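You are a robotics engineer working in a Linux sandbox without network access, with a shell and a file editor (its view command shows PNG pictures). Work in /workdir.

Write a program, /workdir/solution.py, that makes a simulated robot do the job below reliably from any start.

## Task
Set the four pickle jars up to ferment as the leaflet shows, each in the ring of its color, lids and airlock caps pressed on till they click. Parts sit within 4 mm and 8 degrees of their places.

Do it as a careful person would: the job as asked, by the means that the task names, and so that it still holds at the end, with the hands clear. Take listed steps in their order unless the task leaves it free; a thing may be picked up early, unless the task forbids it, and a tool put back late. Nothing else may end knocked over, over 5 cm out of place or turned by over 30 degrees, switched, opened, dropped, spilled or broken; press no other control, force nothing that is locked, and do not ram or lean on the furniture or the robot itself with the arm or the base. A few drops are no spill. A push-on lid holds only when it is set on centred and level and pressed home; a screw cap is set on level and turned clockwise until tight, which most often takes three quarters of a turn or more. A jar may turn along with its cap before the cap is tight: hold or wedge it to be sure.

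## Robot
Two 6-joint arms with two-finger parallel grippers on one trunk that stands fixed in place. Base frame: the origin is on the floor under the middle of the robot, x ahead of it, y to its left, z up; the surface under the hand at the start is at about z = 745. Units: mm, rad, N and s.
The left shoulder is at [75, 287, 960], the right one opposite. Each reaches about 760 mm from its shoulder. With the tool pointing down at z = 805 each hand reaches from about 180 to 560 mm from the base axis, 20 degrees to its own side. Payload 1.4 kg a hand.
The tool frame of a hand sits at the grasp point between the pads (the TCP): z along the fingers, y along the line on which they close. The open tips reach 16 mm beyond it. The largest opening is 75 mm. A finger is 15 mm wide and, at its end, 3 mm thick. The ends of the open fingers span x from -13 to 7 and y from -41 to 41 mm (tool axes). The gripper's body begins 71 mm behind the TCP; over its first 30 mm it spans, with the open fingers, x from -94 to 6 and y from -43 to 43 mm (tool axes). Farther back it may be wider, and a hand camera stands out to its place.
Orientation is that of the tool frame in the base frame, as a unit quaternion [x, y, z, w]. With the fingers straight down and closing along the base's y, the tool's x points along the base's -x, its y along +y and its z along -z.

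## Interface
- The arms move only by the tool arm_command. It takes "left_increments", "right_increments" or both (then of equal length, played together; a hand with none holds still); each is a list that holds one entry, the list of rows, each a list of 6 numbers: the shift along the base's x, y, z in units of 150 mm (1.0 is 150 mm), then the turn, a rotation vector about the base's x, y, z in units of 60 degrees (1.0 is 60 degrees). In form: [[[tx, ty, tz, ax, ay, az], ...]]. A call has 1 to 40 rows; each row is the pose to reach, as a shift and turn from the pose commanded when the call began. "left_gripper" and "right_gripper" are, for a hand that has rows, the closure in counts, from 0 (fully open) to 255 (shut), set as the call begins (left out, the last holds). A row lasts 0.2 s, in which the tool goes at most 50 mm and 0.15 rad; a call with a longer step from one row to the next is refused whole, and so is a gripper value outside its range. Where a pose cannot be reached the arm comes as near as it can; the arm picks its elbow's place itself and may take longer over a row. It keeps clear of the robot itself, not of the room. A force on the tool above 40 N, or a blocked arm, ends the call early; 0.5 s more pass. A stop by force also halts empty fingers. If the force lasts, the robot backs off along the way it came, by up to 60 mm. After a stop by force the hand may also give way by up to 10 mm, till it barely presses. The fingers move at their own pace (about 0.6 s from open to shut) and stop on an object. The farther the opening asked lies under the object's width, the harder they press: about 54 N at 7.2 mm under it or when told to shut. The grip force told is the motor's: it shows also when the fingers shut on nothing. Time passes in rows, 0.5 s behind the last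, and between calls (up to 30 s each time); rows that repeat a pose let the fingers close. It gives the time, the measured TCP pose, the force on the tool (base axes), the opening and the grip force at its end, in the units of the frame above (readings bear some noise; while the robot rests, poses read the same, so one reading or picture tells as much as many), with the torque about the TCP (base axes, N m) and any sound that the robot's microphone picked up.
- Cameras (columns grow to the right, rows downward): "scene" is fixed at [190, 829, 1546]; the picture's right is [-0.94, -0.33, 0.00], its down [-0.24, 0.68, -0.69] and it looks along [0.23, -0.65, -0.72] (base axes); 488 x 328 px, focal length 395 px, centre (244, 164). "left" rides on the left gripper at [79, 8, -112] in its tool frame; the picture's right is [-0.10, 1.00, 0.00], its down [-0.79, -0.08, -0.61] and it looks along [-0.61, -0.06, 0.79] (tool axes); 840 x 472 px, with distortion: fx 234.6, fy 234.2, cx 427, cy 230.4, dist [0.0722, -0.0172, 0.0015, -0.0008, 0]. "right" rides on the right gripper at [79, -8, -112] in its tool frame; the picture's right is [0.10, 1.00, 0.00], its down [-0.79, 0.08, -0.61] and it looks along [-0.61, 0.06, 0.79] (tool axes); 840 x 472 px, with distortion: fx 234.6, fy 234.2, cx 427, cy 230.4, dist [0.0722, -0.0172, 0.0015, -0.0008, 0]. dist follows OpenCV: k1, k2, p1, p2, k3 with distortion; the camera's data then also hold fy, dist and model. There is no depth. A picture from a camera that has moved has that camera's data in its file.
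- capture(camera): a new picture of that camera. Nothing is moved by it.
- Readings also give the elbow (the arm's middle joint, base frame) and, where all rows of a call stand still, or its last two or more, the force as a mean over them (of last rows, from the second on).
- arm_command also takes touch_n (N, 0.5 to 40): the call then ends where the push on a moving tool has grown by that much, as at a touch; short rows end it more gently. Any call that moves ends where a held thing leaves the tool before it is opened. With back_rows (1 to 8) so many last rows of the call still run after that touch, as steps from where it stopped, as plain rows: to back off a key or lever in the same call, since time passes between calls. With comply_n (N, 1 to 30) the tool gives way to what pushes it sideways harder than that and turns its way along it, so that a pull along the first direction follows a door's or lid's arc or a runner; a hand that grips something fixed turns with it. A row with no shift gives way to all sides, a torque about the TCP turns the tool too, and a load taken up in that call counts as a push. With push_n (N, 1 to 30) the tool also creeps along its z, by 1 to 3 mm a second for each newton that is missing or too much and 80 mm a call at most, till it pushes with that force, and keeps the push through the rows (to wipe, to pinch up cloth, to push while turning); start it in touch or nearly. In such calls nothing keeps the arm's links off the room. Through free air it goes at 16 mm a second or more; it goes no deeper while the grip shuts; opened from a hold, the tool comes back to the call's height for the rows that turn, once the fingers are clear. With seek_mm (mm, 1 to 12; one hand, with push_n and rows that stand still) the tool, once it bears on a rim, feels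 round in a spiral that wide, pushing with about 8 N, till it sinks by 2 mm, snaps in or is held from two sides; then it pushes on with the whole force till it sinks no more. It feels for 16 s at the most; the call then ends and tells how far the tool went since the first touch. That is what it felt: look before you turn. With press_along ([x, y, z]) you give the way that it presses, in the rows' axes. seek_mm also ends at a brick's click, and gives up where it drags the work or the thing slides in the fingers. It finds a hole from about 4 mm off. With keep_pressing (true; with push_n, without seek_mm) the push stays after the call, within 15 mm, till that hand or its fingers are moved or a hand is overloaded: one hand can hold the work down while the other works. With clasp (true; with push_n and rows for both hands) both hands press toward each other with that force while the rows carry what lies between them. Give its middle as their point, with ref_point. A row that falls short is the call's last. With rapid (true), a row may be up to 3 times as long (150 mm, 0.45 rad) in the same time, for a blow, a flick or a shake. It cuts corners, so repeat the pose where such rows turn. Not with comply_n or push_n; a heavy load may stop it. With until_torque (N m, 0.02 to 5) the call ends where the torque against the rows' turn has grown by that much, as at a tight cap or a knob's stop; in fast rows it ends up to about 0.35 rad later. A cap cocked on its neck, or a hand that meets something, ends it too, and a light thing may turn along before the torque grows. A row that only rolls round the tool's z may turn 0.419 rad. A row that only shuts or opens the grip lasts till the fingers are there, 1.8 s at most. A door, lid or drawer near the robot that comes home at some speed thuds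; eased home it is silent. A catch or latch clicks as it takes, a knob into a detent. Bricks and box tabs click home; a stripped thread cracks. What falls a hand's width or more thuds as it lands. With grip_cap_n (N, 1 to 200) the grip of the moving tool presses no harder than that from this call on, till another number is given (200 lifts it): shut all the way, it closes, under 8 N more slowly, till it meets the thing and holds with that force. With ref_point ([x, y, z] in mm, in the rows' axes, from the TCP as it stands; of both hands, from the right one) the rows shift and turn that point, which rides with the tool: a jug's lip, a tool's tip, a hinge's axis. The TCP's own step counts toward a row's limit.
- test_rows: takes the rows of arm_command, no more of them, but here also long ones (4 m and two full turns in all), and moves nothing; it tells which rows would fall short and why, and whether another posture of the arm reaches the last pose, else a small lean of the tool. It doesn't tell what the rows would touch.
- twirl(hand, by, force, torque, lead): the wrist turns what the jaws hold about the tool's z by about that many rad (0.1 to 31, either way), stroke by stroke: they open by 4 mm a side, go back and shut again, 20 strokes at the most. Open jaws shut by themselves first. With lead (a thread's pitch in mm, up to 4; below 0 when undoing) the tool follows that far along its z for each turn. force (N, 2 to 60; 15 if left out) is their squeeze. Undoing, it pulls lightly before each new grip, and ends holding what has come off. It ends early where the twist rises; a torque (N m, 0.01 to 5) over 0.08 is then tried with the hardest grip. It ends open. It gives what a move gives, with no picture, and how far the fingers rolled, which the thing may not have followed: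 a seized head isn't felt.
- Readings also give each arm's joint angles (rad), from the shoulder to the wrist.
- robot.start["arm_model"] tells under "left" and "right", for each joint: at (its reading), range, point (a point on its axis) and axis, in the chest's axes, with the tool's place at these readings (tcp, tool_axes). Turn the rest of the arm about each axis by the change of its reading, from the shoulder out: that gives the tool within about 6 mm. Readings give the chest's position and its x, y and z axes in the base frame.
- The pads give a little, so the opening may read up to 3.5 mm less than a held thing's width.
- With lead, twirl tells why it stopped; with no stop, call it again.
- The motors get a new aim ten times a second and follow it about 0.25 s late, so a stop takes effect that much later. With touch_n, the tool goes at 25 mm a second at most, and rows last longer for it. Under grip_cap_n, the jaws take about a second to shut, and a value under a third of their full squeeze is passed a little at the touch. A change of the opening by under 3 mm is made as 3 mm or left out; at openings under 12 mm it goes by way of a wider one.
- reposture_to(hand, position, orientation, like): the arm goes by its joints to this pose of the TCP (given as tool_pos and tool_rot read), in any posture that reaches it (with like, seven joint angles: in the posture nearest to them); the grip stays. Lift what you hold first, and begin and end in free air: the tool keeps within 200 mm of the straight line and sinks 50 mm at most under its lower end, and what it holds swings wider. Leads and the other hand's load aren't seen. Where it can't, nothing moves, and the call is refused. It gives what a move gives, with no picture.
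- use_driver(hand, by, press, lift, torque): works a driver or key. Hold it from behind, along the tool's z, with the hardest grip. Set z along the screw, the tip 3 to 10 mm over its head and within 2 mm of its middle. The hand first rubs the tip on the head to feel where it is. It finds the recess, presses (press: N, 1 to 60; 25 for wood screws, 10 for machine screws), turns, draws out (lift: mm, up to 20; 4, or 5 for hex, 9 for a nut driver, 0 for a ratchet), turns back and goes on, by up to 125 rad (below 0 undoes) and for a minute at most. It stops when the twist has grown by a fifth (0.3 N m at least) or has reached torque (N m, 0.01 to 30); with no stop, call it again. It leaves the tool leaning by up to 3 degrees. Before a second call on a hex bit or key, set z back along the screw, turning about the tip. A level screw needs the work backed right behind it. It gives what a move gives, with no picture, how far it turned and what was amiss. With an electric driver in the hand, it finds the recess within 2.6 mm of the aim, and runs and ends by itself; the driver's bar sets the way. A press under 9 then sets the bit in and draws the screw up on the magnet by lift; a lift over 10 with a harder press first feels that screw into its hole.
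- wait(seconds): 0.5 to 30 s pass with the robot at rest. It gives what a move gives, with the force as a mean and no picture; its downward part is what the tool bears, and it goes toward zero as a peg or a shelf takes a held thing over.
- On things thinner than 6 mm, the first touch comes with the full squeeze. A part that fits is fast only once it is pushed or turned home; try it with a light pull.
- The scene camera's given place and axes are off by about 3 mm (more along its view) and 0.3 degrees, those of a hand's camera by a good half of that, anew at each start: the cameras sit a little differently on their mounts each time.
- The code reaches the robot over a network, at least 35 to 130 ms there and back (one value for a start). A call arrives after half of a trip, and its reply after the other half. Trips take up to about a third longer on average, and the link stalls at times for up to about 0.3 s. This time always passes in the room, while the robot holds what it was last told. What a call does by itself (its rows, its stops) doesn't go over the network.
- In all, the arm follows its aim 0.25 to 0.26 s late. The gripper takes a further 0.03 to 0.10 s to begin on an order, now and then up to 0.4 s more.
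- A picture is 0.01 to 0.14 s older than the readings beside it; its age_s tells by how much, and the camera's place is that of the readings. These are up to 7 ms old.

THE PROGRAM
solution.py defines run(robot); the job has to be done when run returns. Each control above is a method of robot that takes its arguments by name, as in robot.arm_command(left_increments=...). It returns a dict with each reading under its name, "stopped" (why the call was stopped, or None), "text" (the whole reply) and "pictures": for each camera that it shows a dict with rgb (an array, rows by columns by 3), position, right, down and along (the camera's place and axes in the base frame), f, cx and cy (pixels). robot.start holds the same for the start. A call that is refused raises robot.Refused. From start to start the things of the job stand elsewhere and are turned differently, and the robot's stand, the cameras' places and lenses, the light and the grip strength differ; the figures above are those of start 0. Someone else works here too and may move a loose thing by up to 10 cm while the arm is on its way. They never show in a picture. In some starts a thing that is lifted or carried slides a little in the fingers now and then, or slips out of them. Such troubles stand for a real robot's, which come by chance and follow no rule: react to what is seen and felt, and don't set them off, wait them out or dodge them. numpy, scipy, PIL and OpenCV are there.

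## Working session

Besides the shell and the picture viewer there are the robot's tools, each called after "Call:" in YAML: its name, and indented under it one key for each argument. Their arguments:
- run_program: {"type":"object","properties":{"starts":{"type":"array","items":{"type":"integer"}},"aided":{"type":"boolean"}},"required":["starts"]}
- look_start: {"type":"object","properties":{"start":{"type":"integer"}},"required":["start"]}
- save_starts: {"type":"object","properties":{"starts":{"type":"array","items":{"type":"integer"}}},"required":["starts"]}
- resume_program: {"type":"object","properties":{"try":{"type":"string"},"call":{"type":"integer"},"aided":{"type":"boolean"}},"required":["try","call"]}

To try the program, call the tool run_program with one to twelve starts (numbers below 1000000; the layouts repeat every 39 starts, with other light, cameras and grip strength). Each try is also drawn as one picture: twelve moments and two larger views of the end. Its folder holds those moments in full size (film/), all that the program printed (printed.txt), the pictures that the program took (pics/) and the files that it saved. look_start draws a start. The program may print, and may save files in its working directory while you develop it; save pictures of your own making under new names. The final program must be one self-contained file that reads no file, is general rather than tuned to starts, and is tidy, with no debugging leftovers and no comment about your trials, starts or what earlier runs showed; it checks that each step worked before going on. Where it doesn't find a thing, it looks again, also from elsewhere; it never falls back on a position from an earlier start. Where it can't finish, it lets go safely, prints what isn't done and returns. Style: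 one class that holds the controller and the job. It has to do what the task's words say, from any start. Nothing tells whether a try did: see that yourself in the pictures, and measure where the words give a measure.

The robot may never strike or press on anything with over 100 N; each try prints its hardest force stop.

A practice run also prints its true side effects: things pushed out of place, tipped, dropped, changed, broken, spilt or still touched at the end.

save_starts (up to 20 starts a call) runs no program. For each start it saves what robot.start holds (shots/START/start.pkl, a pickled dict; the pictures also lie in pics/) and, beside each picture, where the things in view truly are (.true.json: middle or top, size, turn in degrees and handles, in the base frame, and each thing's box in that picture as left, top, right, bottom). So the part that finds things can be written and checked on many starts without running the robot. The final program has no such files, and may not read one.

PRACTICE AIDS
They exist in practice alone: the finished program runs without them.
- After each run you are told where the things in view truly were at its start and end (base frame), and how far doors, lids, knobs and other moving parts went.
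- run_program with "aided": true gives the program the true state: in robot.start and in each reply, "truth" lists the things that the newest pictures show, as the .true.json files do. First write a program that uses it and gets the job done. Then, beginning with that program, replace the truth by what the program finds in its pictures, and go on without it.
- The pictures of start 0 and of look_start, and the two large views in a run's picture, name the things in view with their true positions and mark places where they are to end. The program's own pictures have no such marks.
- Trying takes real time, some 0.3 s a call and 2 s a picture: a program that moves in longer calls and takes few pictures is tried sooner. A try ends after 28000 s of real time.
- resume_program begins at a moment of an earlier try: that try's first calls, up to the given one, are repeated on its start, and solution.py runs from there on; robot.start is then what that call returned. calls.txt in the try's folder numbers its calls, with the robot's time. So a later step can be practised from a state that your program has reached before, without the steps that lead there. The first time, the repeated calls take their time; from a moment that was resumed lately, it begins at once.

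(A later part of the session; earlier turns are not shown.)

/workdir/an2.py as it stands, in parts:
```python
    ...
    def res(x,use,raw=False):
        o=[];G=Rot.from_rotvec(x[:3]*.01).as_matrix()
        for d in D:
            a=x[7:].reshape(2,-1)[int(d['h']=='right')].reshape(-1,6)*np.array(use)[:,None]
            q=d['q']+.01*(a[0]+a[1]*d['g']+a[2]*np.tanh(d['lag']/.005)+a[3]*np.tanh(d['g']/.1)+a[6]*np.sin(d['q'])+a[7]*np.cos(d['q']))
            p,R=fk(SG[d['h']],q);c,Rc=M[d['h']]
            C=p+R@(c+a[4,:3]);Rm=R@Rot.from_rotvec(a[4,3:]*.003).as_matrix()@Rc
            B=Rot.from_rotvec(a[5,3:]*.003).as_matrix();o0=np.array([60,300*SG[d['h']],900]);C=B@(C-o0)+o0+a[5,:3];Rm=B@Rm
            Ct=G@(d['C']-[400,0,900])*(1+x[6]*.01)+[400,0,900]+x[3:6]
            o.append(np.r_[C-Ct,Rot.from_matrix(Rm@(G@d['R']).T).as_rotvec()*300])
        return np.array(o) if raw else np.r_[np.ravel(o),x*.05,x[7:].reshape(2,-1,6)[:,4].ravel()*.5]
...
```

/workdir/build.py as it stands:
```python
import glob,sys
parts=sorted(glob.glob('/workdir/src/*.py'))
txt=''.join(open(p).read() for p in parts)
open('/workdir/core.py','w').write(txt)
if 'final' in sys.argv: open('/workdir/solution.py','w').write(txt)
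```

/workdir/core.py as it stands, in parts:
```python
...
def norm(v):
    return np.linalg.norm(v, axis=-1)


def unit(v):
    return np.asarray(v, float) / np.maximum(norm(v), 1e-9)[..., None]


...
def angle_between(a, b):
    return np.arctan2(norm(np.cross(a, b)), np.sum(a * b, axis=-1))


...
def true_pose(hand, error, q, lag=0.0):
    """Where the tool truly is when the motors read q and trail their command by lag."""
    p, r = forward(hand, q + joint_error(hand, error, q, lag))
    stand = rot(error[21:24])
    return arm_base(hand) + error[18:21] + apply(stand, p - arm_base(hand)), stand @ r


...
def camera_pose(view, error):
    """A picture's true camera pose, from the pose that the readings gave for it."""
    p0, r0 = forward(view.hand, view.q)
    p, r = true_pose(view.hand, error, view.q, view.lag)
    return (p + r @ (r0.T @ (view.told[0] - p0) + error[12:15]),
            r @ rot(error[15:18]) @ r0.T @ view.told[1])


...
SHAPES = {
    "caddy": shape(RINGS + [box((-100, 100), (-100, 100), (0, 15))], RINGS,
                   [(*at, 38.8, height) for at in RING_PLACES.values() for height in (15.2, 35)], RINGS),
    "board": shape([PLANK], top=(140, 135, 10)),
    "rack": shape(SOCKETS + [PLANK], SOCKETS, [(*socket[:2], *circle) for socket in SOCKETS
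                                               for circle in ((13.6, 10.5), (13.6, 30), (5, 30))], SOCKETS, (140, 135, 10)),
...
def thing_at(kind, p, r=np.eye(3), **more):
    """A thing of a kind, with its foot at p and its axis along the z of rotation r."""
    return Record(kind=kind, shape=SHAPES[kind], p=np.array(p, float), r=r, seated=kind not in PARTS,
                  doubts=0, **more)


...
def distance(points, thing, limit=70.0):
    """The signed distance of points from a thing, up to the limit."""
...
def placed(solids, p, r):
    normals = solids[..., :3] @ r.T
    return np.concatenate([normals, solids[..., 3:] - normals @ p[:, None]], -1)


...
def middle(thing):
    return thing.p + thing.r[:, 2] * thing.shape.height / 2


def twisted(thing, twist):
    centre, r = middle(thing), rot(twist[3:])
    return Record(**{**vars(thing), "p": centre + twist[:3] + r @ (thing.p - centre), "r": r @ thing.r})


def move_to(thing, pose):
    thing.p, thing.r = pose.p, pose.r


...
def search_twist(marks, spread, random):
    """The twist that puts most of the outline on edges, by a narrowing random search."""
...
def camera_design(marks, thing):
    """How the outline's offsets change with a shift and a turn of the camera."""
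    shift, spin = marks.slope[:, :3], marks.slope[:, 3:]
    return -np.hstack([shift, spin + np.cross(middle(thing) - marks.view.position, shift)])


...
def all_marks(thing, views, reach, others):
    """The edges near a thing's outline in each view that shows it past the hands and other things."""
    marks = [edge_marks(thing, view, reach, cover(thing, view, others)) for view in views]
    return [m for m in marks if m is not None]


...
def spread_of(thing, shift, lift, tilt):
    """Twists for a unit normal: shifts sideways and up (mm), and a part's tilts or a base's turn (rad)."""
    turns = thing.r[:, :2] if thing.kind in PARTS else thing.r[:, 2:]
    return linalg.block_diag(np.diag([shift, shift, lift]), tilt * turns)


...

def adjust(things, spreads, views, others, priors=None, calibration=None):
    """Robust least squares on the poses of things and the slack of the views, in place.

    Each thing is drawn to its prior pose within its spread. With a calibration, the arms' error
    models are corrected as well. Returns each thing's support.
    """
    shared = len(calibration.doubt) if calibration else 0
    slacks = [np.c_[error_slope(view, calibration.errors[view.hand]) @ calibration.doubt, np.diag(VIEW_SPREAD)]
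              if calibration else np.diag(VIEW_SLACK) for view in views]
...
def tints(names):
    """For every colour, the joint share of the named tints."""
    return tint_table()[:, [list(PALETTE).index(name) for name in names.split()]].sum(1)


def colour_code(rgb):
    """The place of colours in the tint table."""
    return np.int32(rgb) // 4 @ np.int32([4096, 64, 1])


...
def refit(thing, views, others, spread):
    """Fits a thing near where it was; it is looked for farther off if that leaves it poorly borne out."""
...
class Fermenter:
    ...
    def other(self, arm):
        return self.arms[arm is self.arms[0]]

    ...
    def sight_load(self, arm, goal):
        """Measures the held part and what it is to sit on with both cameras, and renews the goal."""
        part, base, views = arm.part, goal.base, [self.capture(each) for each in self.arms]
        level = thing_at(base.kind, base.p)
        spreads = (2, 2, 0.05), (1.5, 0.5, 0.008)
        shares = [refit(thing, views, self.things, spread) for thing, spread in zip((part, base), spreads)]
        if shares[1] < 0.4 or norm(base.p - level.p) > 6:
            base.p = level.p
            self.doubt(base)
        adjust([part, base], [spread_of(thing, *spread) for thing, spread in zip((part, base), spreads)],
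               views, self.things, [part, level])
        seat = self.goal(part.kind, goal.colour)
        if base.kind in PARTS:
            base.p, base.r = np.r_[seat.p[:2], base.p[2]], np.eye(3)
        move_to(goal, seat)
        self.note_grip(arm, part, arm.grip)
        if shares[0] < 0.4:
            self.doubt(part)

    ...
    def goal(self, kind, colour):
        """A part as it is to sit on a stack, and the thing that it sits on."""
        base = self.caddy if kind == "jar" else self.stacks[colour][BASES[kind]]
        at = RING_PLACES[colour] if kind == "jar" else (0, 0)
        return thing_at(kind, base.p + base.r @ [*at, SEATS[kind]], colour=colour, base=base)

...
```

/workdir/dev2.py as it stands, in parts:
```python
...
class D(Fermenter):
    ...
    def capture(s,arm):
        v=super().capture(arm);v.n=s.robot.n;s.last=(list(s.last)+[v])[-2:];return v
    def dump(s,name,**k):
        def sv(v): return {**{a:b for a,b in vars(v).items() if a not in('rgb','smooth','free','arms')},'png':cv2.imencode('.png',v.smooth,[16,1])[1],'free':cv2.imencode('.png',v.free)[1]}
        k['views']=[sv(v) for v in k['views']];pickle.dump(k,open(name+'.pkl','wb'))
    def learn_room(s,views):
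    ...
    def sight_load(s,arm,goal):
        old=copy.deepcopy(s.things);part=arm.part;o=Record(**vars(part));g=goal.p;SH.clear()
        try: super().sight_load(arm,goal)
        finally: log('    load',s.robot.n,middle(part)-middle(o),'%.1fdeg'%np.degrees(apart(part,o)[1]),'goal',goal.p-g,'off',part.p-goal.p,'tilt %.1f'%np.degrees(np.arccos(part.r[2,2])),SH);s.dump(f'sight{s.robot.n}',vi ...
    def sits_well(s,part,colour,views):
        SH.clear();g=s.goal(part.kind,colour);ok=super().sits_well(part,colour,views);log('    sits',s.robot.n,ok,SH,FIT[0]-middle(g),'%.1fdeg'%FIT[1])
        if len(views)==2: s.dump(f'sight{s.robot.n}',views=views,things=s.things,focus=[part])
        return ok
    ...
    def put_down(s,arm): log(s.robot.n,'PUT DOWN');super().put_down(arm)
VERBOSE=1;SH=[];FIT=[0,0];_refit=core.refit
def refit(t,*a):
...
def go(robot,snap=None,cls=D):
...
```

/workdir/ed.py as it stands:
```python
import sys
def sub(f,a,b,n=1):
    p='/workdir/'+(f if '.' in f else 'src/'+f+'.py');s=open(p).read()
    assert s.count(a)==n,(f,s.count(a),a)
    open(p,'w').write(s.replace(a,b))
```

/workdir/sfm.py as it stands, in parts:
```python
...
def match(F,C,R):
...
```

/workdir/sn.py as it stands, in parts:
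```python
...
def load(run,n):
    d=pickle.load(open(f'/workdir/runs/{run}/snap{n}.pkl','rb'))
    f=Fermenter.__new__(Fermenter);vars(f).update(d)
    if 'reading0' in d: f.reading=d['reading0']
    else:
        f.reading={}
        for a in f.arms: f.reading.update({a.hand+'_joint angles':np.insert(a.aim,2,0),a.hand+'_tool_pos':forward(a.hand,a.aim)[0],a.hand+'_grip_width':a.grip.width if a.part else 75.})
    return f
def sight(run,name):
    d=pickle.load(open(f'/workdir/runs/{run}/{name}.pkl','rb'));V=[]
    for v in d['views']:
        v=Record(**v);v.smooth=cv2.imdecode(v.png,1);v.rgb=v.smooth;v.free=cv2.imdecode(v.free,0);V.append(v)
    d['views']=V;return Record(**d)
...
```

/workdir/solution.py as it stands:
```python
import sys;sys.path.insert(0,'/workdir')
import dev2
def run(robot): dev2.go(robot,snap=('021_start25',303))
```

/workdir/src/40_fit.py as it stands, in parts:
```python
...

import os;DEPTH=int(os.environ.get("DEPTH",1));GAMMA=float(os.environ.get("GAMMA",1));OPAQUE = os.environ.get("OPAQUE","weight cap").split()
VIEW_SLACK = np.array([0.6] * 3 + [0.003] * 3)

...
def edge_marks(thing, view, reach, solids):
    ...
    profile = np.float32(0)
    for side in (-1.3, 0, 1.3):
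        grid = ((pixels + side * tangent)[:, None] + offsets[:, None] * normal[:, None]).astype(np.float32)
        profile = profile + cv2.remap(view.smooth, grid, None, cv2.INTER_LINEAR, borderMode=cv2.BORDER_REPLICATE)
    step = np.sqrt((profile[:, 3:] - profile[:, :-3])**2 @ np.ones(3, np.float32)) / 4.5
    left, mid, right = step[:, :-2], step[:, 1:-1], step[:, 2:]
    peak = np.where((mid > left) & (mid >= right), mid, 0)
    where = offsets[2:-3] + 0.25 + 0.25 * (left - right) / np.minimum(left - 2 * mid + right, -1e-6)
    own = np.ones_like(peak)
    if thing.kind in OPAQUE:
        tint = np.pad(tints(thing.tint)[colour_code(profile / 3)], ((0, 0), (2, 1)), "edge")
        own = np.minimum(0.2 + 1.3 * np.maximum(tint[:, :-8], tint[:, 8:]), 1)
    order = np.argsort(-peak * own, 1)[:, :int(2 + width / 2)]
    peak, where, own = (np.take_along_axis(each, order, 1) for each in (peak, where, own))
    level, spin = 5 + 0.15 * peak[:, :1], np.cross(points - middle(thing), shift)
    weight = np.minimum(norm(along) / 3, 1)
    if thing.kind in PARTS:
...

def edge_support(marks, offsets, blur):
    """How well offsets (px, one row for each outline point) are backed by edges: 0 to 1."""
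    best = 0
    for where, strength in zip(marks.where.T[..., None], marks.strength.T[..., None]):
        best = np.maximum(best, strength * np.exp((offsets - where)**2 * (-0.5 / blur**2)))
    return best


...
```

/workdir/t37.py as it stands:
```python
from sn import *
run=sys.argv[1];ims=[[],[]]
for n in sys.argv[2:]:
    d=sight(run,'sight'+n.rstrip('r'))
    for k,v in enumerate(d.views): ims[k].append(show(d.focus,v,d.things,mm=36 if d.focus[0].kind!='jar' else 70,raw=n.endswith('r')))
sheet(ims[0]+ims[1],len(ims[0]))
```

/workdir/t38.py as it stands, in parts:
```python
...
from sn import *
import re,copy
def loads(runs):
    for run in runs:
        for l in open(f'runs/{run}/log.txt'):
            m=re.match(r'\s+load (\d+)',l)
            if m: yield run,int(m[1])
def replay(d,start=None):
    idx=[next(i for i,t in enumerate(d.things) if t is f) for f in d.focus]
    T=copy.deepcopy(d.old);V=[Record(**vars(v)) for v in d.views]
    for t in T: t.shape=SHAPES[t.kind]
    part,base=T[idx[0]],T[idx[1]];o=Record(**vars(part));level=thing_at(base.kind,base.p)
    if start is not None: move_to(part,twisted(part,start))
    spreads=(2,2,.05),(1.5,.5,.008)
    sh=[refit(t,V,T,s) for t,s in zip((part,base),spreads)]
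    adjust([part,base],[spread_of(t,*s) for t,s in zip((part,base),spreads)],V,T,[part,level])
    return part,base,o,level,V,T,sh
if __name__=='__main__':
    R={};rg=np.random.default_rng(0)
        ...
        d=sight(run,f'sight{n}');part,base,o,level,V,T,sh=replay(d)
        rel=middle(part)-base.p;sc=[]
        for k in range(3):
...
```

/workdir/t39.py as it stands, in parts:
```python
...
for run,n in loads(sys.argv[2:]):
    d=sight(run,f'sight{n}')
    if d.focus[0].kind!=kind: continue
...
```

View /workdir/v/a.png

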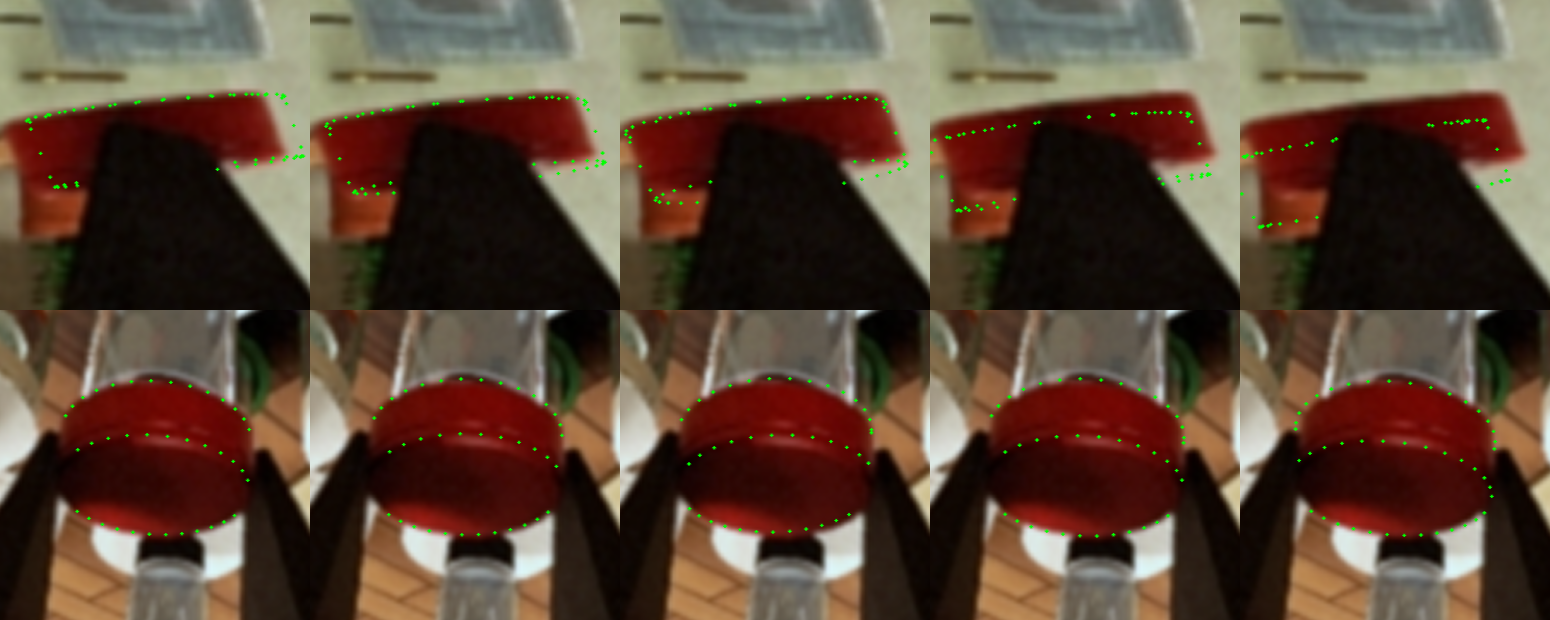

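```bash
cd /workdir && python3 - <<'EOF'
from ed import sub
sub('40_fit','''def adjust(''','''def register(view, things, others):
    """Shifts a view's camera to where the things' outlines fit best."""
    marks = []
    for thing in things:
        for each in all_marks(thing, [view], 5, others):
            each.slope = camera_design(each, thing)
            marks.append(each)
    if marks:
        shift = search_twist(marks, 1.5 * np.eye(6, 3), np.random.default_rng(0))[:3]
        view.position, view.hands = view.position + shift, placed(view.hands, shift, np.eye(3))


def adjust(''')
sub('t38.py',"""    spreads=(2,2,.05)""","""    stack=[base]+[t for t in T if t.seated and t.kind!='caddy' and t is not base and base.kind!='caddy' and norm((t.p-base.p)[:2])<20 and t.p[2]>base.p[2]-95 and t.kind!='weight']
    for v in V*int(os.environ.get('REG',1)):
        p0=v.position;register(v,stack,T);u=unit(base.p-p0);s=v.position-p0;v.reg=s-u*(s@u)
    spreads=(2,2,.05)""")
sub('t38.py',"""        rel=middle""","""        if os.environ.get('V'): print(n,part.kind,*[f"{v.hand[0]} {v.reg}" for v in V],'shift',middle(part)-middle(o),'base',base.p-level.p,'%.1f'%np.degrees(np.arccos(part.r[2,2])),np.array(sh))
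        rel=middle""")
sub('t38.py',"import re,copy","import re,copy,os;np.set_printoptions(precision=1)")
EOF
export OMP_NUM_THREADS=1; python3 build.py; R="020_start18 020_start25 021_start25 023_start25"
(V=1 DEPTH=1 GAMMA=0.6 python3 t38.py $R > o1.txt &  for g in 0 0.6; do echo D0 $g; DEPTH=0 GAMMA=$g python3 t38.py $R; done > o2.txt; wait); cat o1.txt o2.txt | sed 's/shift,deg.*shares//' | awk 'NR%2==0||NR>50'
```

```text
62 jar l [-0.7  0.7 -0.1] r [0.  0.1 0.2] shift [ 0.3 -0.5 -1.8] base [ 0.1  0.3 -0. ] 1.4 [0.6 0.7]
85 jar l [-0.1 -0.2  0.1] r [-0.1  0.1  0.2] shift [-0.6 -0.4  0.3] base [-0.1  0.1  0. ] 0.8 [0.5 0.7]
106 jar l [-0.   0.1 -0. ] r [ 0.2 -0.   0.7] shift [ 0.1  0.  -0.1] base [ 0.2  0.2 -0.1] 0.6 [0.5 0.7]
129 jar l [-0.  -0.4  0.1] r [ 0.5 -0.4  0.4] shift [ 0.7 -0.8  3. ] base [ 0.   0.1 -0. ] 1.2 [0.5 0.7]
150 weight l [-0.4  0.5 -0.3] r [-0.1  0.3  0.4] shift [-0.4 -0.1 -0.5] base [ 0.1 -0.  -0. ] 0.6 [0.6 0.7]
156 weight l [-0.6 -0.5 -0.2] r [0.2 0.  0.2] shift [ 0.4 -0.2 -1.1] base [-0.  -0.3 -0.1] 2.5 [0.6 0.6]
192 weight l [ 1.3 -0.3  0.6] r [ 1.8 -0.9  0.6] shift [ 1.6 -0.5  0.4] base [-0.2 -0.7 -0. ] 1.7 [0.6 0.6]
213 weight l [-0.4 -0.1 -0.1] r [ 0.1 -0.2 -0.2] shift [ 0.3 -0.2 -0.7] base [ 0.1 -0.2 -0. ] 2.2 [0.6 0.6]
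62 jar l [-0.1 -0.1 -0. ] r [-0.1 -0.  -0.1] shift [ 1.  -0.5 -1.5] base [ 0.2 -0.  -0. ] 0.1 [0.6 0.7]
83 jar l [-0.1 -0.1  0. ] r [-0.1 -0.  -0.1] shift [ 0.1  0.3 -0.1] base [-0.  0.  0.] 0.1 [0.6 0.7]
104 jar l [0.5 0.1 0.3] r [ 0.5 -0.3  0.2] shift [ 1.6 -1.3 -1.2] base [-0.1  0.  -0. ] 1.9 [0.6 0.7]
125 jar l [-0.3 -0.1 -0.2] r [ 0.  -0.2 -0.2] shift [ 0.4 -0.1  0. ] base [-0.   0.2 -0. ] 0.4 [0.5 0.6]
131 jar l [-0.3 -0.  -0.2] r [-0.1  0.2  0.1] shift [ 1.1  0.8 -1. ] base [-0.1  0.1 -0.1] 0.7 [0.5 0.6]
152 weight l [-0.2  0.3 -0.2] r [ 0.5 -0.4  0.1] shift [ 0.6 -0.6 -1.8] base [ 0.1 -0.2  0. ] 1.1 [0.6 0.6]
188 weight l [-0.3  0.1 -0.1] r [ 1.1 -0.6  0.5] shift [ 0.1 -1.5  0.5] base [-1.   0.3 -0.2] 1.5 [0.6 0.6]
209 weight l [ 0.5 -0.4  0.3] r [ 1.6 -1.3  0.1] shift [ 0.9 -0.5  1.2] base [ 0.2 -0.6 -0. ] 1.5 [0.7 0.6]
248 lid l [ 1.   0.5 -0.1] r [2.6 1.4 1.6] shift [0.6 0.7 4.4] base [-0.1 -0.1  0.1] 1.5 [0.5 0.5]
288 lid l [-0.3 -0.  -0.3] r [-1.1 -0.1 -0.6] shift [ 0.8  1.9 -1.5] base [-0.2  0.   0. ] 0.5 [0.7 0.6]
311 airlock l [-0.2 -0.1 -0.3] r [ 0.1 -0.4 -0.2] shift [-0.4  0.   2.1] base [-0.   0.2 -0.2] 0.5 [0.6 0.7]
350 airlock l [-0.1 -0.1  0.1] r [0.  0.1 0.1] shift [ 0.  -0.1 -0.2] base [-0.1 -0.2  0.1] 0.2 [0.5 0.8]
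448 airlock l [1.4 0.7 0.2] r [0.6 0.2 0.7] shift [ 1.4  0.7 -2.1] base [-0.1 -0.4  0. ] 1.4 [0.5 0.6]
536 airlock l [ 1.3  0.7 -0. ] r [0.5 0.6 0.8] shift [1.2 1.7 1.5] base [ 0.1  0.  -0.2] 1.8 [0.5 0.7]
311 airlock l [-0.1 -0.  -0.3] r [-0.1  0.1 -0.1] shift [ 0.  -0.2  0.2] base [-0.1 -0.2 -0.1] 0.2 [0.6 0.7]
334 airlock l [-0.2 -0.  -0.1] r [ 0.  -0.2 -0.1] shift [ 1.2 -0.7 -2.1] base [0. 0. 0.] 0.4 [0.5 0.8]
356 airlock l [0.2 0.2 0.1] r [0.  0.2 0.2] shift [0.4 0.2 0.6] base [-0.  -0.1  0. ] 1.8 [0.6 0.8]
374 airlock l [-0.3 -0.3  0. ] r [ 0.2 -0.8 -0.2] shift [-0.7  0.9  2. ] base [ 0.2  0.1 -0.2] 1.6 [0.5 0.7]
393 cap l [ 0.3 -0.   0.2] r [ 0.5 -0.1  0.2] shift [ 0.3  0.1 -1.4] base [0.1 0.5 0. ] 0.3 [0.7 0.5]
412 cap l [ 0.3 -0.2  1.1] r [-0.1 -0.  -0.1] shift [ 0.7  0.  -0.5] base [0.2 0.3 0. ] 0.7 [0.7 0.5]
415 cap l [ 0.2 -0.1  0.7] r [-0.4  0.3 -0.1] shift [-1.8 -0.9  1.2] base [-0.  -0.1  0. ] 3.0 [0.6 0.5]
418 cap l [-0.  -0.3  0.8] r [-0.2 -0.  -0.2] shift [-4.3 -3.   2.8] base [-0.2  0.2 -0. ] 2.2 [0.6 0.5]
424 cap l [ 0.3 -0.1  0.7] r [-0.3 -0.2 -0.3] shift [-3.9 -2.2  3.8] base [-0.3 -0.5 -0. ] 5.9 [0.6 0.5]
429 cap l [1.1 0.3 1.3] r [0.2 0.5 0.4] shift [-3.8 -3.   2.5] base [-0.1 -0.2  0.1] 4.7 [0.6 0.5]
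432 cap l [0.9 0.4 0.7] r [0.3 0.5 0.5] shift [-2.5 -2.5  2. ] base [ 0.2  0.5 -0.1] 2.1 [0.6 0.6]
435 cap l [0.9 0.4 0.8] r [0.4 0.4 0.5] shift [ 0.7 -0.1  0.9] base [ 0.5  0.7 -0. ] 0.8 [0.7 0.5]
438 cap l [1.1 0.6 0.8] r [0.6 0.3 0.5] shift [0.5 0.  0.6] base [ 0.6  0.6 -0.1] 1.4 [0.7 0.6]
456 cap l [-0.7 -0.7  0.9] r [-0.2  0.3 -0. ] shift [ 0.3  0.5 -0.2] base [-0.3 -0.1 -0. ] 0.5 [0.7 0.5]
459 cap l [-0.6 -0.7  1.2] r [-0.2  0.  -0.1] shift [-1.2 -1.   0.7] base [-0.2 -0.3  0.1] 4.0 [0.6 0.5]
463 cap l [-0.3 -0.6  1.3] r [-0.3 -0.2 -0.3] shift [-4.8 -3.   2.5] base [-0.  -0.1  0. ] 2.4 [0.6 0.5]
466 cap l [ 0.  -0.4  1.2] r [-0.3 -0.2 -0.3] shift [-3.4 -2.4  3. ] base [-0.3 -0.1 -0. ] 2.3 [0.7 0.5]
472 cap l [-0.4 -0.5  0.9] r [-0.2 -0.1 -0.2] shift [-3.2 -2.1  2.1] base [-0.3  0.  -0. ] 0.6 [0.6 0.5]
475 cap l [-0.  -0.3  0.8] r [-0.5  0.2 -0.3] shift [-0.8 -1.   0.8] base [-0.6 -0.4 -0. ] 1.0 [0.7 0.5]
496 cap l [ 0.4 -0.3  1.3] r [-0.4  0.4  0. ] shift [ 1.   0.5 -0.5] base [-0.2  1.4 -0. ] 0.9 [0.7 0.5]
499 cap l [ 0.2 -0.5  1.5] r [-0.3 -0.3 -0.4] shift [-2.1 -2.1  1.5] base [-0.2  0.2 -0.1] 1.6 [0.6 0.5]
jar 19  [1.5 0.9 0.2 0.7 0.8 1.4 1.5 0.5 0.7] worst [3.2 2.8 0.5 2.9 2.9 4.2 4.3]
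weight 13  [1.6 1.9 0.4 0.5 0.9 0.9 1.6 0.6 0.6] worst [3.4 2.7 1.1 1.5 1.8 2.5 4.1]
lid 4  [2.8 0.7 0.3 2.4 0.6 4.  1.1 0.6 0.6] worst [4.5 1.2 0.6 5.  1.  7.7 1.9]
airlock 15  [1.4 0.8 0.3 0.8 0.7 1.2 1.2 0.5 0.7] worst [2.6 2.  0.7 3.8 2.  5.7 4.9]
cap 17  [3.1 2.  0.5 0.4 1.2 0.5 1.6 0.6 0.5] worst [6.2 5.8 1.4 3.5 5.7 3.7 5.8]
D0 0
jar 19  [1.4 0.6 0.2 0.5 0.6 0.9 1.1 0.6 0.7] worst [4.  1.7 0.3 1.3 1.4 2.2 3.2]
weight 13  [1.7 1.9 0.4 0.5 1.5 0.9 2.5 0.6 0.6] worst [2.6 3.2 0.9 1.6 4.  2.  4.9]
lid 4  [2.6 0.5 0.5 1.2 0.6 2.8 0.9 0.7 0.6] worst [3.8 0.9 0.6 3.1 1.  7.2 2. ]
airlock 15  [1.  0.9 0.3 0.4 0.6 0.8 1.4 0.6 0.8] worst [2.5 2.  0.5 1.8 3.9 4.6 9.8]
cap 17  [2.7 1.8 0.7 0.4 0.9 0.7 1.5 0.7 0.5] worst [5.7 4.7 1.6 1.9 3.2 3.1 4.8]
D0 0.6
jar 19  [1.4 0.8 0.2 0.6 0.6 1.  1.1 0.6 0.7] worst [3.9 1.6 0.4 1.8 1.7 2.5 2.7]
weight 13  [1.7 1.9 0.4 0.4 0.9 0.6 1.7 0.6 0.6] worst [2.7 2.9 1.2 0.8 2.6 1.5 4.6]
lid 4  [2.7 0.5 0.4 1.6 1.2 3.3 2.2 0.6 0.6] worst [4.2 0.9 0.5 3.3 1.8 7.3 3.4]
airlock 15  [1.1 0.9 0.3 0.4 0.6 0.8 1.5 0.6 0.8] worst [ 2.5  2.1  0.5  1.9  3.6  4.7 10.4]
cap 17  [3.  2.1 0.7 0.4 1.  0.5 1.5 0.7 0.5] worst [6.2 5.2 1.7 2.4 3.3 3.5 4.5]
```

```bash
cd /workdir && cat > t41.py <<'EOF'
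# sight_load accuracy against what the final press showed
from sn import *
import re,copy,os
np.set_printoptions(precision=2)
E=lambda k,d:float(os.environ.get(k,d))
def cases(run):
    cur=[];off=None
    for l in open(f'runs/{run}/log.txt'):
        if 'FETCH' in l or 'TAKE' in l: cur=[];off=None
        m=re.match(r'\s+load (\d+)',l)
        if m: cur.append(int(m[1]))
        m=re.match(r'\s+push z.*xy \[(.*?)\]',l)
        if m: off=np.r_[np.array(m[1].split(),float),0]
        if 'pressed True' in l and cur and off is not None:
            D=[sight(run,f'sight{n}') for n in cur];last=D[-1];k=int(np.argmin([norm(v.position-last.focus[0].p) for v in last.views]))
            def tool(d): a,q,_=d.views[k].arms[k];return true_pose(a.hand,a.error,q,d.views[k].lag)
            p1,r1=tool(last)
            for n,d in zip(cur,D):
                p,r=tool(d);yield n,d,k,Record(p=p+r@r1.T@(last.focus[0].p-off-p1),r=r@r1.T@last.focus[0].r),last.focus[1].p
            cur=[]
def replay(d,k,true,start):
    idx=[next(i for i,t in enumerate(d.things) if t is f) for f in d.focus]
    T=copy.deepcopy(d.old);V=[Record(**vars(v)) for v in d.views]
    for t in T: t.shape=SHAPES[t.kind]
    for v in V: v.position,v.rotation=camera_pose(v,v.arms[v.hand=='right'][0].error)
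    part,base=T[idx[0]],T[idx[1]];level=thing_at(base.kind,base.p)
    move_to(part,true);move_to(part,twisted(part,start))
    if E('REG',1): register(V[1-k],[base]+([part] if E('REG',1)==2 else []),T)
    spreads=(E('SH',2),E('SH',2),E('TILT',.05)),(1.5,.5,.008)
    sh=[refit(t,V,T,s) for t,s in zip((part,base),spreads)]
    adjust([part,base],[spread_of(t,*s) for t,s in zip((part,base),spreads)],V,T,[part,level])
    return part,base,sh,V,T
if __name__=='__main__':
    R={};rg=np.random.default_rng(0)
    for run in sys.argv[1:]:
        for n,d,k,true,bp in cases(run):
            for j in range(3):
                part,base,sh,*_=replay(d,k,true,np.r_[rg.normal(0,1.3,3),rg.normal(0,.02,3)]);e=(part.p-base.p)-(true.p-bp)
                R.setdefault(part.kind,[]).append([norm(e[:2]),abs(e[2]),np.degrees(angle_between(part.r[:,2],true.r[:,2])),*sh])
    print(' | '.join('%s %.2f/%.1f z%.1f t%.1f/%.1f s%.0f,%.0f'%(k[:3],v[:,0].mean(),np.percentile(v[:,0],95),v[:,1].mean(),v[:,2].mean(),v[:,2].max(),*v[:,3:].min(0)*100) for k,v in ((k,np.array(v)) for k,v in R.items())))
EOF
export OMP_NUM_THREADS=1; R="020_start18 020_start25 021_start25 023_start25"
r(){ echo "$* $(env $* python3 t41.py $R)"; }
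(r REG=0 DEPTH=0 GAMMA=0 OPAQUE=x; r REG=0 DEPTH=0 GAMMA=0; r REG=1 DEPTH=0 GAMMA=0;  r REG=1 DEPTH=0 GAMMA=0.5; r REG=1 DEPTH=1 GAMMA=0.5 ) > o1.txt & (r REG=1 DEPTH=0 GAMMA=0 TILT=.02;  r REG=1 DEPTH=0 GAMMA=0.5 TILT=.02; r REG=1 DEPTH=1 GAMMA=0.5 TILT=.02; r REG=1 DEPTH=0 GAMMA=0.5 TILT=.02 SH=1.3;  r REG=2 DEPTH=0 GAMMA=0.5 TILT=.02) > o2.txt; wait; cat o1.txt o2.txt
```

```text
REG=0 DEPTH=0 GAMMA=0 OPAQUE=x 
REG=0 DEPTH=0 GAMMA=0 
REG=1 DEPTH=0 GAMMA=0 
REG=1 DEPTH=0 GAMMA=0.5 
REG=1 DEPTH=1 GAMMA=0.5 
REG=1 DEPTH=0 GAMMA=0 TILT=.02 
REG=1 DEPTH=0 GAMMA=0.5 TILT=.02 
REG=1 DEPTH=1 GAMMA=0.5 TILT=.02 
REG=1 DEPTH=0 GAMMA=0.5 TILT=.02 SH=1.3 
REG=2 DEPTH=0 GAMMA=0.5 TILT=.02 Traceback (most recent call last):
  File "/workdir/t41.py", line 36, in <module>
    for n,d,k,true,bp in cases(run):
                         ~~~~~^^^^^
  File "/workdir/t41.py", line 17, in cases
    p1,r1=tool(last)
          ~~~~^^^^^^
  File "/workdir/t41.py", line 16, in tool
    def tool(d): a,q,_=d.views[k].arms[k];return true_pose(a.hand,a.error,q,d.views[k].lag)
                       ^^^^^^^^^^^^^^^
AttributeError: 'types.SimpleNamespace' object has no attribute 'arms'
Traceback (most recent call last):
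  File "/workdir/t41.py", line 36, in <module>
    for n,d,k,true,bp in cases(run):
                         ~~~~~^^^^^
  File "/workdir/t41.py", line 17, in cases
    p1,r1=tool(last)
          ~~~~^^^^^^
  File "/workdir/t41.py", line 16, in tool
    def tool(d): a,q,_=d.views[k].arms[k];return true_pose(a.hand,a.error,q,d.views[k].lag)
                       ^^^^^^^^^^^^^^^
AttributeError: 'types.SimpleNamespace' object has no attribute 'arms'
Traceback (most recent call last):
  File "/workdir/t41.py", line 36, in <module>
    for n,d,k,true,bp in cases(run):
                         ~~~~~^^^^^
  File "/workdir/t41.py", line 17, in cases
    p1,r1=tool(last)
          ~~~~^^^^^^
  File "/workdir/t41.py", line 16, in tool
    def tool(d): a,q,_=d.views[k].arms[k];return true_pose(a.hand,a.error,q,d.views[k].lag)
                       ^^^^^^^^^^^^^^^
AttributeError: 'types.SimpleNamespace' object has no attribute 'arms'
Traceback (most recent call last):
  File "/workdir/t41.py", line 36, in <module>
    for n,d,k,true,bp in cases(run):
                         ~~~~~^^^^^
  File "/workdir/t41.py", line 17, in cases
    p1,r1=tool(last)
          ~~~~^^^^^^
  File "/workdir/t41.py", line 16, in tool
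    def tool(d): a,q,_=d.views[k].arms[k];return true_pose(a.hand,a.error,q,d.views[k].lag)
                       ^^^^^^^^^^^^^^^
AttributeError: 'types.SimpleNamespace' object has no attribute 'arms'
Traceback (most recent call last):
  File "/workdir/t41.py", line 36, in <module>
    for n,d,k,true,bp in cases(run):
                         ~~~~~^^^^^
  File "/workdir/t41.py", line 17, in cases
    p1,r1=tool(last)
          ~~~~^^^^^^
  File "/workdir/t41.py", line 16, in tool
    def tool(d): a,q,_=d.views[k].arms[k];return true_pose(a.hand,a.error,q,d.views[k].lag)
                       ^^^^^^^^^^^^^^^
AttributeError: 'types.SimpleNamespace' object has no attribute 'arms'
Traceback (most recent call last):
  File "/workdir/t41.py", line 36, in <module>
    for n,d,k,true,bp in cases(run):
                         ~~~~~^^^^^
  File "/workdir/t41.py", line 17, in cases
    p1,r1=tool(last)
          ~~~~^^^^^^
  File "/workdir/t41.py", line 16, in tool
    def tool(d): a,q,_=d.views[k].arms[k];return true_pose(a.hand,a.error,q,d.views[k].lag)
                       ^^^^^^^^^^^^^^^
AttributeError: 'types.SimpleNamespace' object has no attribute 'arms'
Traceback (most recent call last):
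  File "/workdir/t41.py", line 36, in <module>
    for n,d,k,true,bp in cases(run):
                         ~~~~~^^^^^
  File "/workdir/t41.py", line 17, in cases
    p1,r1=tool(last)
          ~~~~^^^^^^
  File "/workdir/t41.py", line 16, in tool
    def tool(d): a,q,_=d.views[k].arms[k];return true_pose(a.hand,a.error,q,d.views[k].lag)
                       ^^^^^^^^^^^^^^^
AttributeError: 'types.SimpleNamespace' object has no attribute 'arms'
Traceback (most recent call last):
  File "/workdir/t41.py", line 36, in <module>
    for n,d,k,true,bp in cases(run):
                         ~~~~~^^^^^
  File "/workdir/t41.py", line 17, in cases
    p1,r1=tool(last)
          ~~~~^^^^^^
  File "/workdir/t41.py", line 16, in tool
    def tool(d): a,q,_=d.views[k].arms[k];return true_pose(a.hand,a.error,q,d.views[k].lag)
                       ^^^^^^^^^^^^^^^
AttributeError: 'types.SimpleNamespace' object has no attribute 'arms'
Traceback (most recent call last):
  File "/workdir/t41.py", line 36, in <module>
    for n,d,k,true,bp in cases(run):
                         ~~~~~^^^^^
  File "/workdir/t41.py", line 17, in cases
    p1,r1=tool(last)
          ~~~~^^^^^^
  File "/workdir/t41.py", line 16, in tool
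    def tool(d): a,q,_=d.views[k].arms[k];return true_pose(a.hand,a.error,q,d.views[k].lag)
                       ^^^^^^^^^^^^^^^
AttributeError: 'types.SimpleNamespace' object has no attribute 'arms'
Traceback (most recent call last):
  File "/workdir/t41.py", line 36, in <module>
    for n,d,k,true,bp in cases(run):
                         ~~~~~^^^^^
  File "/workdir/t41.py", line 17, in cases
    p1,r1=tool(last)
          ~~~~^^^^^^
  File "/workdir/t41.py", line 16, in tool
    def tool(d): a,q,_=d.views[k].arms[k];return true_pose(a.hand,a.error,q,d.views[k].lag)
                       ^^^^^^^^^^^^^^^
AttributeError: 'types.SimpleNamespace' object has no attribute 'arms'
```

```bash
cd /workdir && python3 - <<'EOF'
from ed import sub
sub('t41.py',"    cur=[];off=None\n    for l in open","    import glob;ERR=[a.error for a in pickle.load(open(sorted(glob.glob(f'runs/{run}/snap*.pkl'),key=len)[-1],'rb'))['arms']]\n    cur=[];off=None\n    for l in open")
sub('t41.py',"            def tool(d): a,q,_=d.views[k].arms[k];return true_pose(a.hand,a.error,q,d.views[k].lag)","            for d in D:\n                for v in d.views: v.error=ERR[v.hand=='right']\n            def tool(d): v=d.views[k];return true_pose(v.hand,v.error,v.q,v.lag)")
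sub('t41.py',"v.arms[v.hand=='right'][0].error","v.error")
EOF
export OMP_NUM_THREADS=1; R="020_start18 020_start25 021_start25 023_start25"
r(){ echo "$* $(env $* python3 t41.py $R 2>&1 | tail -1)"; }
(r REG=0 DEPTH=0 GAMMA=0 OPAQUE=x; r REG=0 DEPTH=0 GAMMA=0; r REG=1 DEPTH=0 GAMMA=0;  r REG=1 DEPTH=0 GAMMA=0.5; r REG=1 DEPTH=1 GAMMA=0.5 ) > o1.txt & (r REG=1 DEPTH=0 GAMMA=0 TILT=.02;  r REG=1 DEPTH=0 GAMMA=0.5 TILT=.02; r REG=1 DEPTH=1 GAMMA=0.5 TILT=.02; r REG=1 DEPTH=0 GAMMA=0.5 TILT=.02 SH=1.3;  r REG=2 DEPTH=0 GAMMA=0.5 TILT=.02) > o2.txt; wait; cat o1.txt o2.txt
```

```text
REG=0 DEPTH=0 GAMMA=0 OPAQUE=x jar 0.85/1.6 z0.3 t0.5/2.2 s47,52 | wei 0.91/2.5 z0.3 t0.6/2.9 s54,53 | lid 0.85/1.3 z0.1 t0.1/0.6 s64,52 | air 0.97/1.6 z0.2 t0.4/1.7 s49,68 | cap 24.23/99.2 z0.5 t1.3/6.0 s56,49
REG=0 DEPTH=0 GAMMA=0 jar 0.85/1.6 z0.3 t0.5/2.2 s47,52 | wei 0.93/2.5 z0.5 t0.9/3.5 s56,53 | lid 0.85/1.3 z0.1 t0.1/0.6 s64,52 | air 0.97/1.6 z0.2 t0.4/1.7 s49,68 | cap 24.41/99.2 z0.4 t1.0/3.7 s53,49
REG=1 DEPTH=0 GAMMA=0 jar 0.92/1.6 z0.5 t0.7/3.5 s46,56 | wei 0.82/1.8 z1.4 t1.7/4.3 s55,56 | lid 1.10/1.7 z0.4 t0.7/2.7 s50,51 | air 0.96/1.5 z0.3 t0.5/1.6 s46,71 | cap 24.24/99.2 z0.7 t1.2/3.3 s55,50
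REG=1 DEPTH=0 GAMMA=0.5 jar 0.93/1.6 z0.4 t0.7/3.3 s46,56 | wei 0.78/2.0 z1.3 t1.7/4.1 s54,56 | lid 1.11/1.7 z0.3 t0.3/1.8 s51,49 | air 0.98/1.6 z0.3 t0.5/1.5 s48,72 | cap 24.25/99.2 z0.7 t1.4/3.5 s53,49
REG=1 DEPTH=1 GAMMA=0.5 jar 1.03/1.9 z0.4 t1.0/3.9 s42,56 | wei 0.76/1.9 z1.3 t1.7/3.8 s54,55 | lid 1.28/2.0 z0.1 t0.7/3.6 s49,49 | air 0.92/1.5 z0.3 t0.7/2.5 s49,72 | cap 24.32/99.6 z0.9 t1.5/3.6 s54,49
REG=1 DEPTH=0 GAMMA=0 TILT=.02 jar 1.00/1.8 z0.5 t0.6/2.8 s45,56 | wei 0.82/1.8 z1.2 t1.5/3.9 s55,56 | lid 1.14/1.8 z0.5 t0.9/3.7 s51,51 | air 0.89/1.5 z0.4 t0.6/1.5 s49,71 | cap 24.24/99.2 z0.7 t1.1/2.9 s52,50
REG=1 DEPTH=0 GAMMA=0.5 TILT=.02 jar 0.92/1.7 z0.5 t0.6/2.7 s44,56 | wei 0.77/1.9 z1.2 t1.3/3.8 s53,56 | lid 1.14/1.9 z0.4 t0.6/3.0 s51,49 | air 0.88/1.5 z0.4 t0.7/1.7 s47,72 | cap 24.26/99.3 z0.7 t1.2/2.6 s51,49
REG=1 DEPTH=1 GAMMA=0.5 TILT=.02 jar 0.99/1.8 z0.4 t0.8/3.3 s39,56 | wei 0.73/1.3 z1.2 t1.3/3.4 s54,55 | lid 1.37/2.5 z0.2 t0.7/2.8 s47,50 | air 0.89/1.5 z0.3 t0.8/2.2 s48,72 | cap 24.32/99.5 z0.9 t1.2/2.9 s47,49
REG=1 DEPTH=0 GAMMA=0.5 TILT=.02 SH=1.3 jar 0.87/1.5 z0.4 t0.6/2.4 s44,56 | wei 0.84/1.8 z1.2 t1.6/3.9 s55,56 | lid 1.14/1.9 z0.3 t0.6/3.2 s52,50 | air 0.89/1.4 z0.4 t0.7/2.0 s49,72 | cap 24.18/99.3 z0.7 t1.2/2.9 s52,49
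REG=2 DEPTH=0 GAMMA=0.5 TILT=.02 jar 1.00/1.8 z0.4 t0.6/2.7 s45,56 | wei 0.86/1.8 z1.1 t1.3/3.6 s54,55 | lid 1.35/2.7 z0.3 t0.6/1.5 s54,45 | air 0.87/1.4 z0.4 t0.7/1.7 s47,71 | cap 24.24/99.5 z0.7 t1.3/3.5 s43,48
```

```bash
cd /workdir && sed -i 's/,last.focus\[1\].p$/,(last if norm(last.focus[1].p-d.focus[1].p)<9 else d).focus[1].p/' t41.py
export OMP_NUM_THREADS=1; R="023_start25"
r(){ echo "$* $(env $* python3 t41.py $R 2>&1 | tail -1)"; }
(r REG=0 DEPTH=0 GAMMA=0 OPAQUE=x; r REG=0 DEPTH=0 GAMMA=0; r REG=1 DEPTH=0 GAMMA=0;  r REG=1 DEPTH=0 GAMMA=0.5; r REG=1 DEPTH=1 GAMMA=0.5; r REG=1 DEPTH=0 GAMMA=0 OPAQUE=x TILT=.02 ) > o1.txt & (r REG=1 DEPTH=0 GAMMA=0 TILT=.02;  r REG=1 DEPTH=0 GAMMA=0.5 TILT=.02; r REG=1 DEPTH=1 GAMMA=0.5 TILT=.02; r REG=1 DEPTH=0 GAMMA=0.5 TILT=.02 SH=1.3;  r REG=2 DEPTH=0 GAMMA=0.5 TILT=.02; r REG=0 DEPTH=0 GAMMA=0.5 TILT=.02) > o2.txt; wait; cat o1.txt o2.txt
```

```text
REG=0 DEPTH=0 GAMMA=0 OPAQUE=x air 0.98/1.5 z0.4 t0.4/1.4 s48,68 | cap 2.57/5.6 z0.6 t1.2/4.4 s55,50
REG=0 DEPTH=0 GAMMA=0 air 0.98/1.5 z0.4 t0.4/1.4 s48,68 | cap 2.24/4.8 z0.4 t1.0/3.6 s50,49
REG=1 DEPTH=0 GAMMA=0 air 1.14/1.6 z0.3 t0.4/1.1 s49,71 | cap 1.42/3.8 z0.7 t1.2/2.8 s54,50
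REG=1 DEPTH=0 GAMMA=0.5 air 0.99/1.5 z0.4 t0.4/1.9 s46,72 | cap 1.40/3.5 z0.8 t1.3/3.2 s52,49
REG=1 DEPTH=1 GAMMA=0.5 air 0.94/1.6 z0.3 t0.5/1.3 s48,72 | cap 1.30/2.8 z0.9 t1.5/4.3 s53,49
REG=1 DEPTH=0 GAMMA=0 OPAQUE=x TILT=.02 air 0.97/1.5 z0.3 t0.5/1.3 s48,71 | cap 1.74/3.8 z0.8 t1.2/3.3 s60,50
REG=1 DEPTH=0 GAMMA=0 TILT=.02 air 0.97/1.5 z0.3 t0.5/1.3 s48,71 | cap 1.43/3.6 z0.7 t1.1/2.9 s56,50
REG=1 DEPTH=0 GAMMA=0.5 TILT=.02 air 0.93/1.5 z0.4 t0.6/1.9 s47,72 | cap 1.43/3.6 z0.8 t1.2/3.0 s52,49
REG=1 DEPTH=1 GAMMA=0.5 TILT=.02 air 0.90/1.5 z0.2 t0.6/1.5 s48,72 | cap 1.31/2.8 z1.0 t1.1/3.0 s52,49
REG=1 DEPTH=0 GAMMA=0.5 TILT=.02 SH=1.3 air 0.92/1.5 z0.3 t0.5/1.1 s47,72 | cap 1.30/2.8 z0.8 t1.2/3.1 s50,49
REG=2 DEPTH=0 GAMMA=0.5 TILT=.02 air 0.97/1.5 z0.5 t0.7/2.4 s46,71 | cap 1.76/4.2 z0.8 t1.3/4.2 s45,46
REG=0 DEPTH=0 GAMMA=0.5 TILT=.02 air 0.97/1.5 z0.3 t0.6/1.7 s47,67 | cap 1.82/4.6 z0.5 t1.0/3.2 s46,49
```

```bash
cd /workdir && python3 - <<'EOF'
from ed import sub
s=open('src/40_fit.py').read()
a=s.index('    own = np.ones_like(peak)');b=s.index('def edge_support')
s=s[:a]+'''    own, weight = np.ones_like(peak), np.minimum(norm(along) / 3, 1)
    spin = np.cross(points - middle(thing), shift)
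    if thing.kind in SMALL:
        # Its edges have its tint on one side, those of a rare direction count more, and its apparent
        # size is too rough to tell its distance.
        tint = np.pad(tints(thing.tint)[colour_code(profile / 3)], ((0, 0), (2, 1)), "edge")
        own = np.minimum(0.2 + 1.3 * np.maximum(tint[:, :-8], tint[:, 8:]), 1)
        rare = ((normal @ normal.T)**8 @ weight + 2)**-0.5
        weight = weight * rare * weight.sum() / (weight @ rare)
        sight = unit(middle(thing) - view.position)
        shift = shift - np.outer(shift @ sight, sight)
    order = np.argsort(-peak * own, 1)[:, :int(2 + width / 2)]
    peak, where, own = (np.take_along_axis(each, order, 1) for each in (peak, where, own))
    level = 5 + 0.15 * peak[:, :1]
    return Record(slope=np.hstack([shift, spin]), where=where * (peak > 0), weight=weight, width=width,
                  strength=own * peak**2 / (peak**2 + level**2), pixels=pixels, view=view)


'''+s[b:]
a=s.index('import os;');b=s.index('VIEW_SLACK =')
s=s[:a]+'SMALL = ("weight", "cap")\n'+s[b:]
a=s.index('def register');b=s.index('def adjust')
s=s[:a]+'''def register(view, thing, others):
    """Shifts a view's camera to where a thing's outline fits best."""
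    for marks in all_marks(thing, [view], 5, others):
        marks.slope = camera_design(marks, thing)
        shift = search_twist([marks], 1.5 * np.eye(6, 3), np.random.default_rng(0))[:3]
        view.position, view.hands = view.position + shift, placed(view.hands, shift, np.eye(3))


'''+s[b:]
open('src/40_fit.py','w').write(s)
sub('75_look','''        part, base, views = arm.part, goal.base, [self.capture(each) for each in self.arms]
        level = thing_at(base.kind, base.p)
        spreads = (2, 2, 0.05), (1.5, 0.5, 0.008)
''','''        part, base, views = arm.part, goal.base, [self.capture(each) for each in (arm, self.other(arm))]
        level = thing_at(base.kind, base.p)
        register(views[1], base, self.things)
        spreads = (1.5, 1.5, 0.02 if part.kind in SMALL else 0.035), (1.5, 0.5, 0.008)
''')
sub('dev2.py',"k['views']=[sv(v) for v in k['views']];","k['views']=[sv(v) for v in k['views']];k['truth']=s.robot.truth;")
sub('dev2.py',"'tilt %.1f'%np.degrees(np.arccos(part.r[2,2])),SH);","'tilt %.1f'%np.degrees(np.arccos(part.r[2,2])),SH,s.err(part,goal.base));")
sub('dev2.py',"    def sits_well(","""    def err(s,*things):
        if not s.robot.truth: return ''
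        A=np.array([t['centre'] for t in s.robot.truth]);N=[t['name'] for t in s.robot.truth];E=[]
        for t in things:
            d=norm(A-middle(t))+1000*np.array([not n.endswith(t.kind) for n in N])
            if d.min()>25: return '?'
            E.append(middle(t)-A[d.argmin()])
        return 'ERR '+str(E[0]-E[1])
    def sits_well(""")
sub('dev2.py',"VERBOSE=1","VERBOSE=0")
EOF
python3 build.py; cat t24.py | head -40; cat > solution.py <<'EOF'
import sys;sys.path.insert(0,'/workdir')
import dev2
def run(robot): dev2.go(robot)
EOF
```

```text
from tl import *
from truthlib import truth
WANT=KIT
def mosaic(V,things,top,leaf,k=1.5):
    x=np.arange(850,200,-k);y=np.arange(700,-700,-k);P=np.stack(np.broadcast_arrays(x[:,None],y[None],760.),-1);A=0;W=1e-6
    for v in V:
        uv,d=project(v,P);uv=uv.astype(np.float32);w=(d>0)*cv2.remap(v.free,uv,None,0)*(300/norm(P-v.position))**6
        A=A+cv2.remap(v.rgb,uv,None,1)*w[...,None];W=W+w
    im=(A/W[...,None]).astype(np.uint8)[...,::-1].copy();im[~top[cell_of(P)]]//=2
    for t in things:
        for p in outline(t,t.p+[1,0,1e4])[0]: cv2.circle(im,(int((700-p[1])/k),int((850-p[0])/k)),0,(255,0,0),-1)
    a,b=[leaf.p+leaf.r[:,1]*s for s in(-225,225)];cv2.line(im,(int((700-a[1])/k),int((850-a[0])/k)),(int((700-b[1])/k),int((850-b[0])/k)),(0,255,0))
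    return im
def world(run):
    V,cal=survey(run);t=[time.time()]
    cad=find_caddy(V);t+=[time.time()];wood=tint_maps(V,TABLE)['table'];top=find_table(wood);B=find_boards(V,top);t+=[time.time()]
    anchor([cad]+B,V,None,cal);H=ground_heights([cad]+B);leaf,cov=find_leaflet(wood,top&(H==TABLE));top&=~cov;t+=[time.time()]
    P=find_parts(WANT,V,top,H,[cad]+B);t+=[time.time()];anchor([cad]+B+P,V,H,cal);t+=[time.time()]
    print(run,'t',np.diff(t).round(1),'caddy %.2f'%cad.score,[(b.kind,int(100*support(all_marks(b,V,1,P))[0])) for b in B],'n',len(P))
    return V,cal,cad,B,P,top,leaf
if __name__=='__main__':
  for s in sys.argv[1:]:
    run='019_start'+s;V,cal,cad,B,P,top,leaf=world(run);T=truth(int(s))
    pickle.dump((cal,cad,B,P,top,leaf,[(v.position,v.rotation) for v in V]),open(f'runs/{run}/world.pkl','wb'))
    A=np.array([t['centre'] for t in T[1:]]);M=np.array([middle(p) for p in P]);j=norm(A[:,None]-M).argmin(1);ok=norm(A-M[j])<30
    z=A[:,0]+1j*A[:,1];w=M[j,0]+1j*M[j,1];c=np.polyfit(z[ok],w[ok],1);res=np.abs(np.polyval(c,z)-w)
    print('  ',' '.join(f"{t['name'].split()[-1][:3]}:{r:.1f},{M[k,2]-t['centre'][2]:.0f},{np.degrees(np.arccos(P[k].r[2,2])):.0f}/{t['tilt']}" for t,r,k in zip(T[1:],res,j) if r>2 or abs(np.degrees(np.arccos(P[k].r[2,2]))-t['tilt'])>3 or t['tilt']>40))
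    print('  ',' '.join(f"{p.kind[0]}{p.match*100:.0f}/{p.support*100:.0f}" for p in P))
    cv2.imwrite(f'v/m{s}.png',mosaic(V,[cad]+B+P,top,leaf))
```

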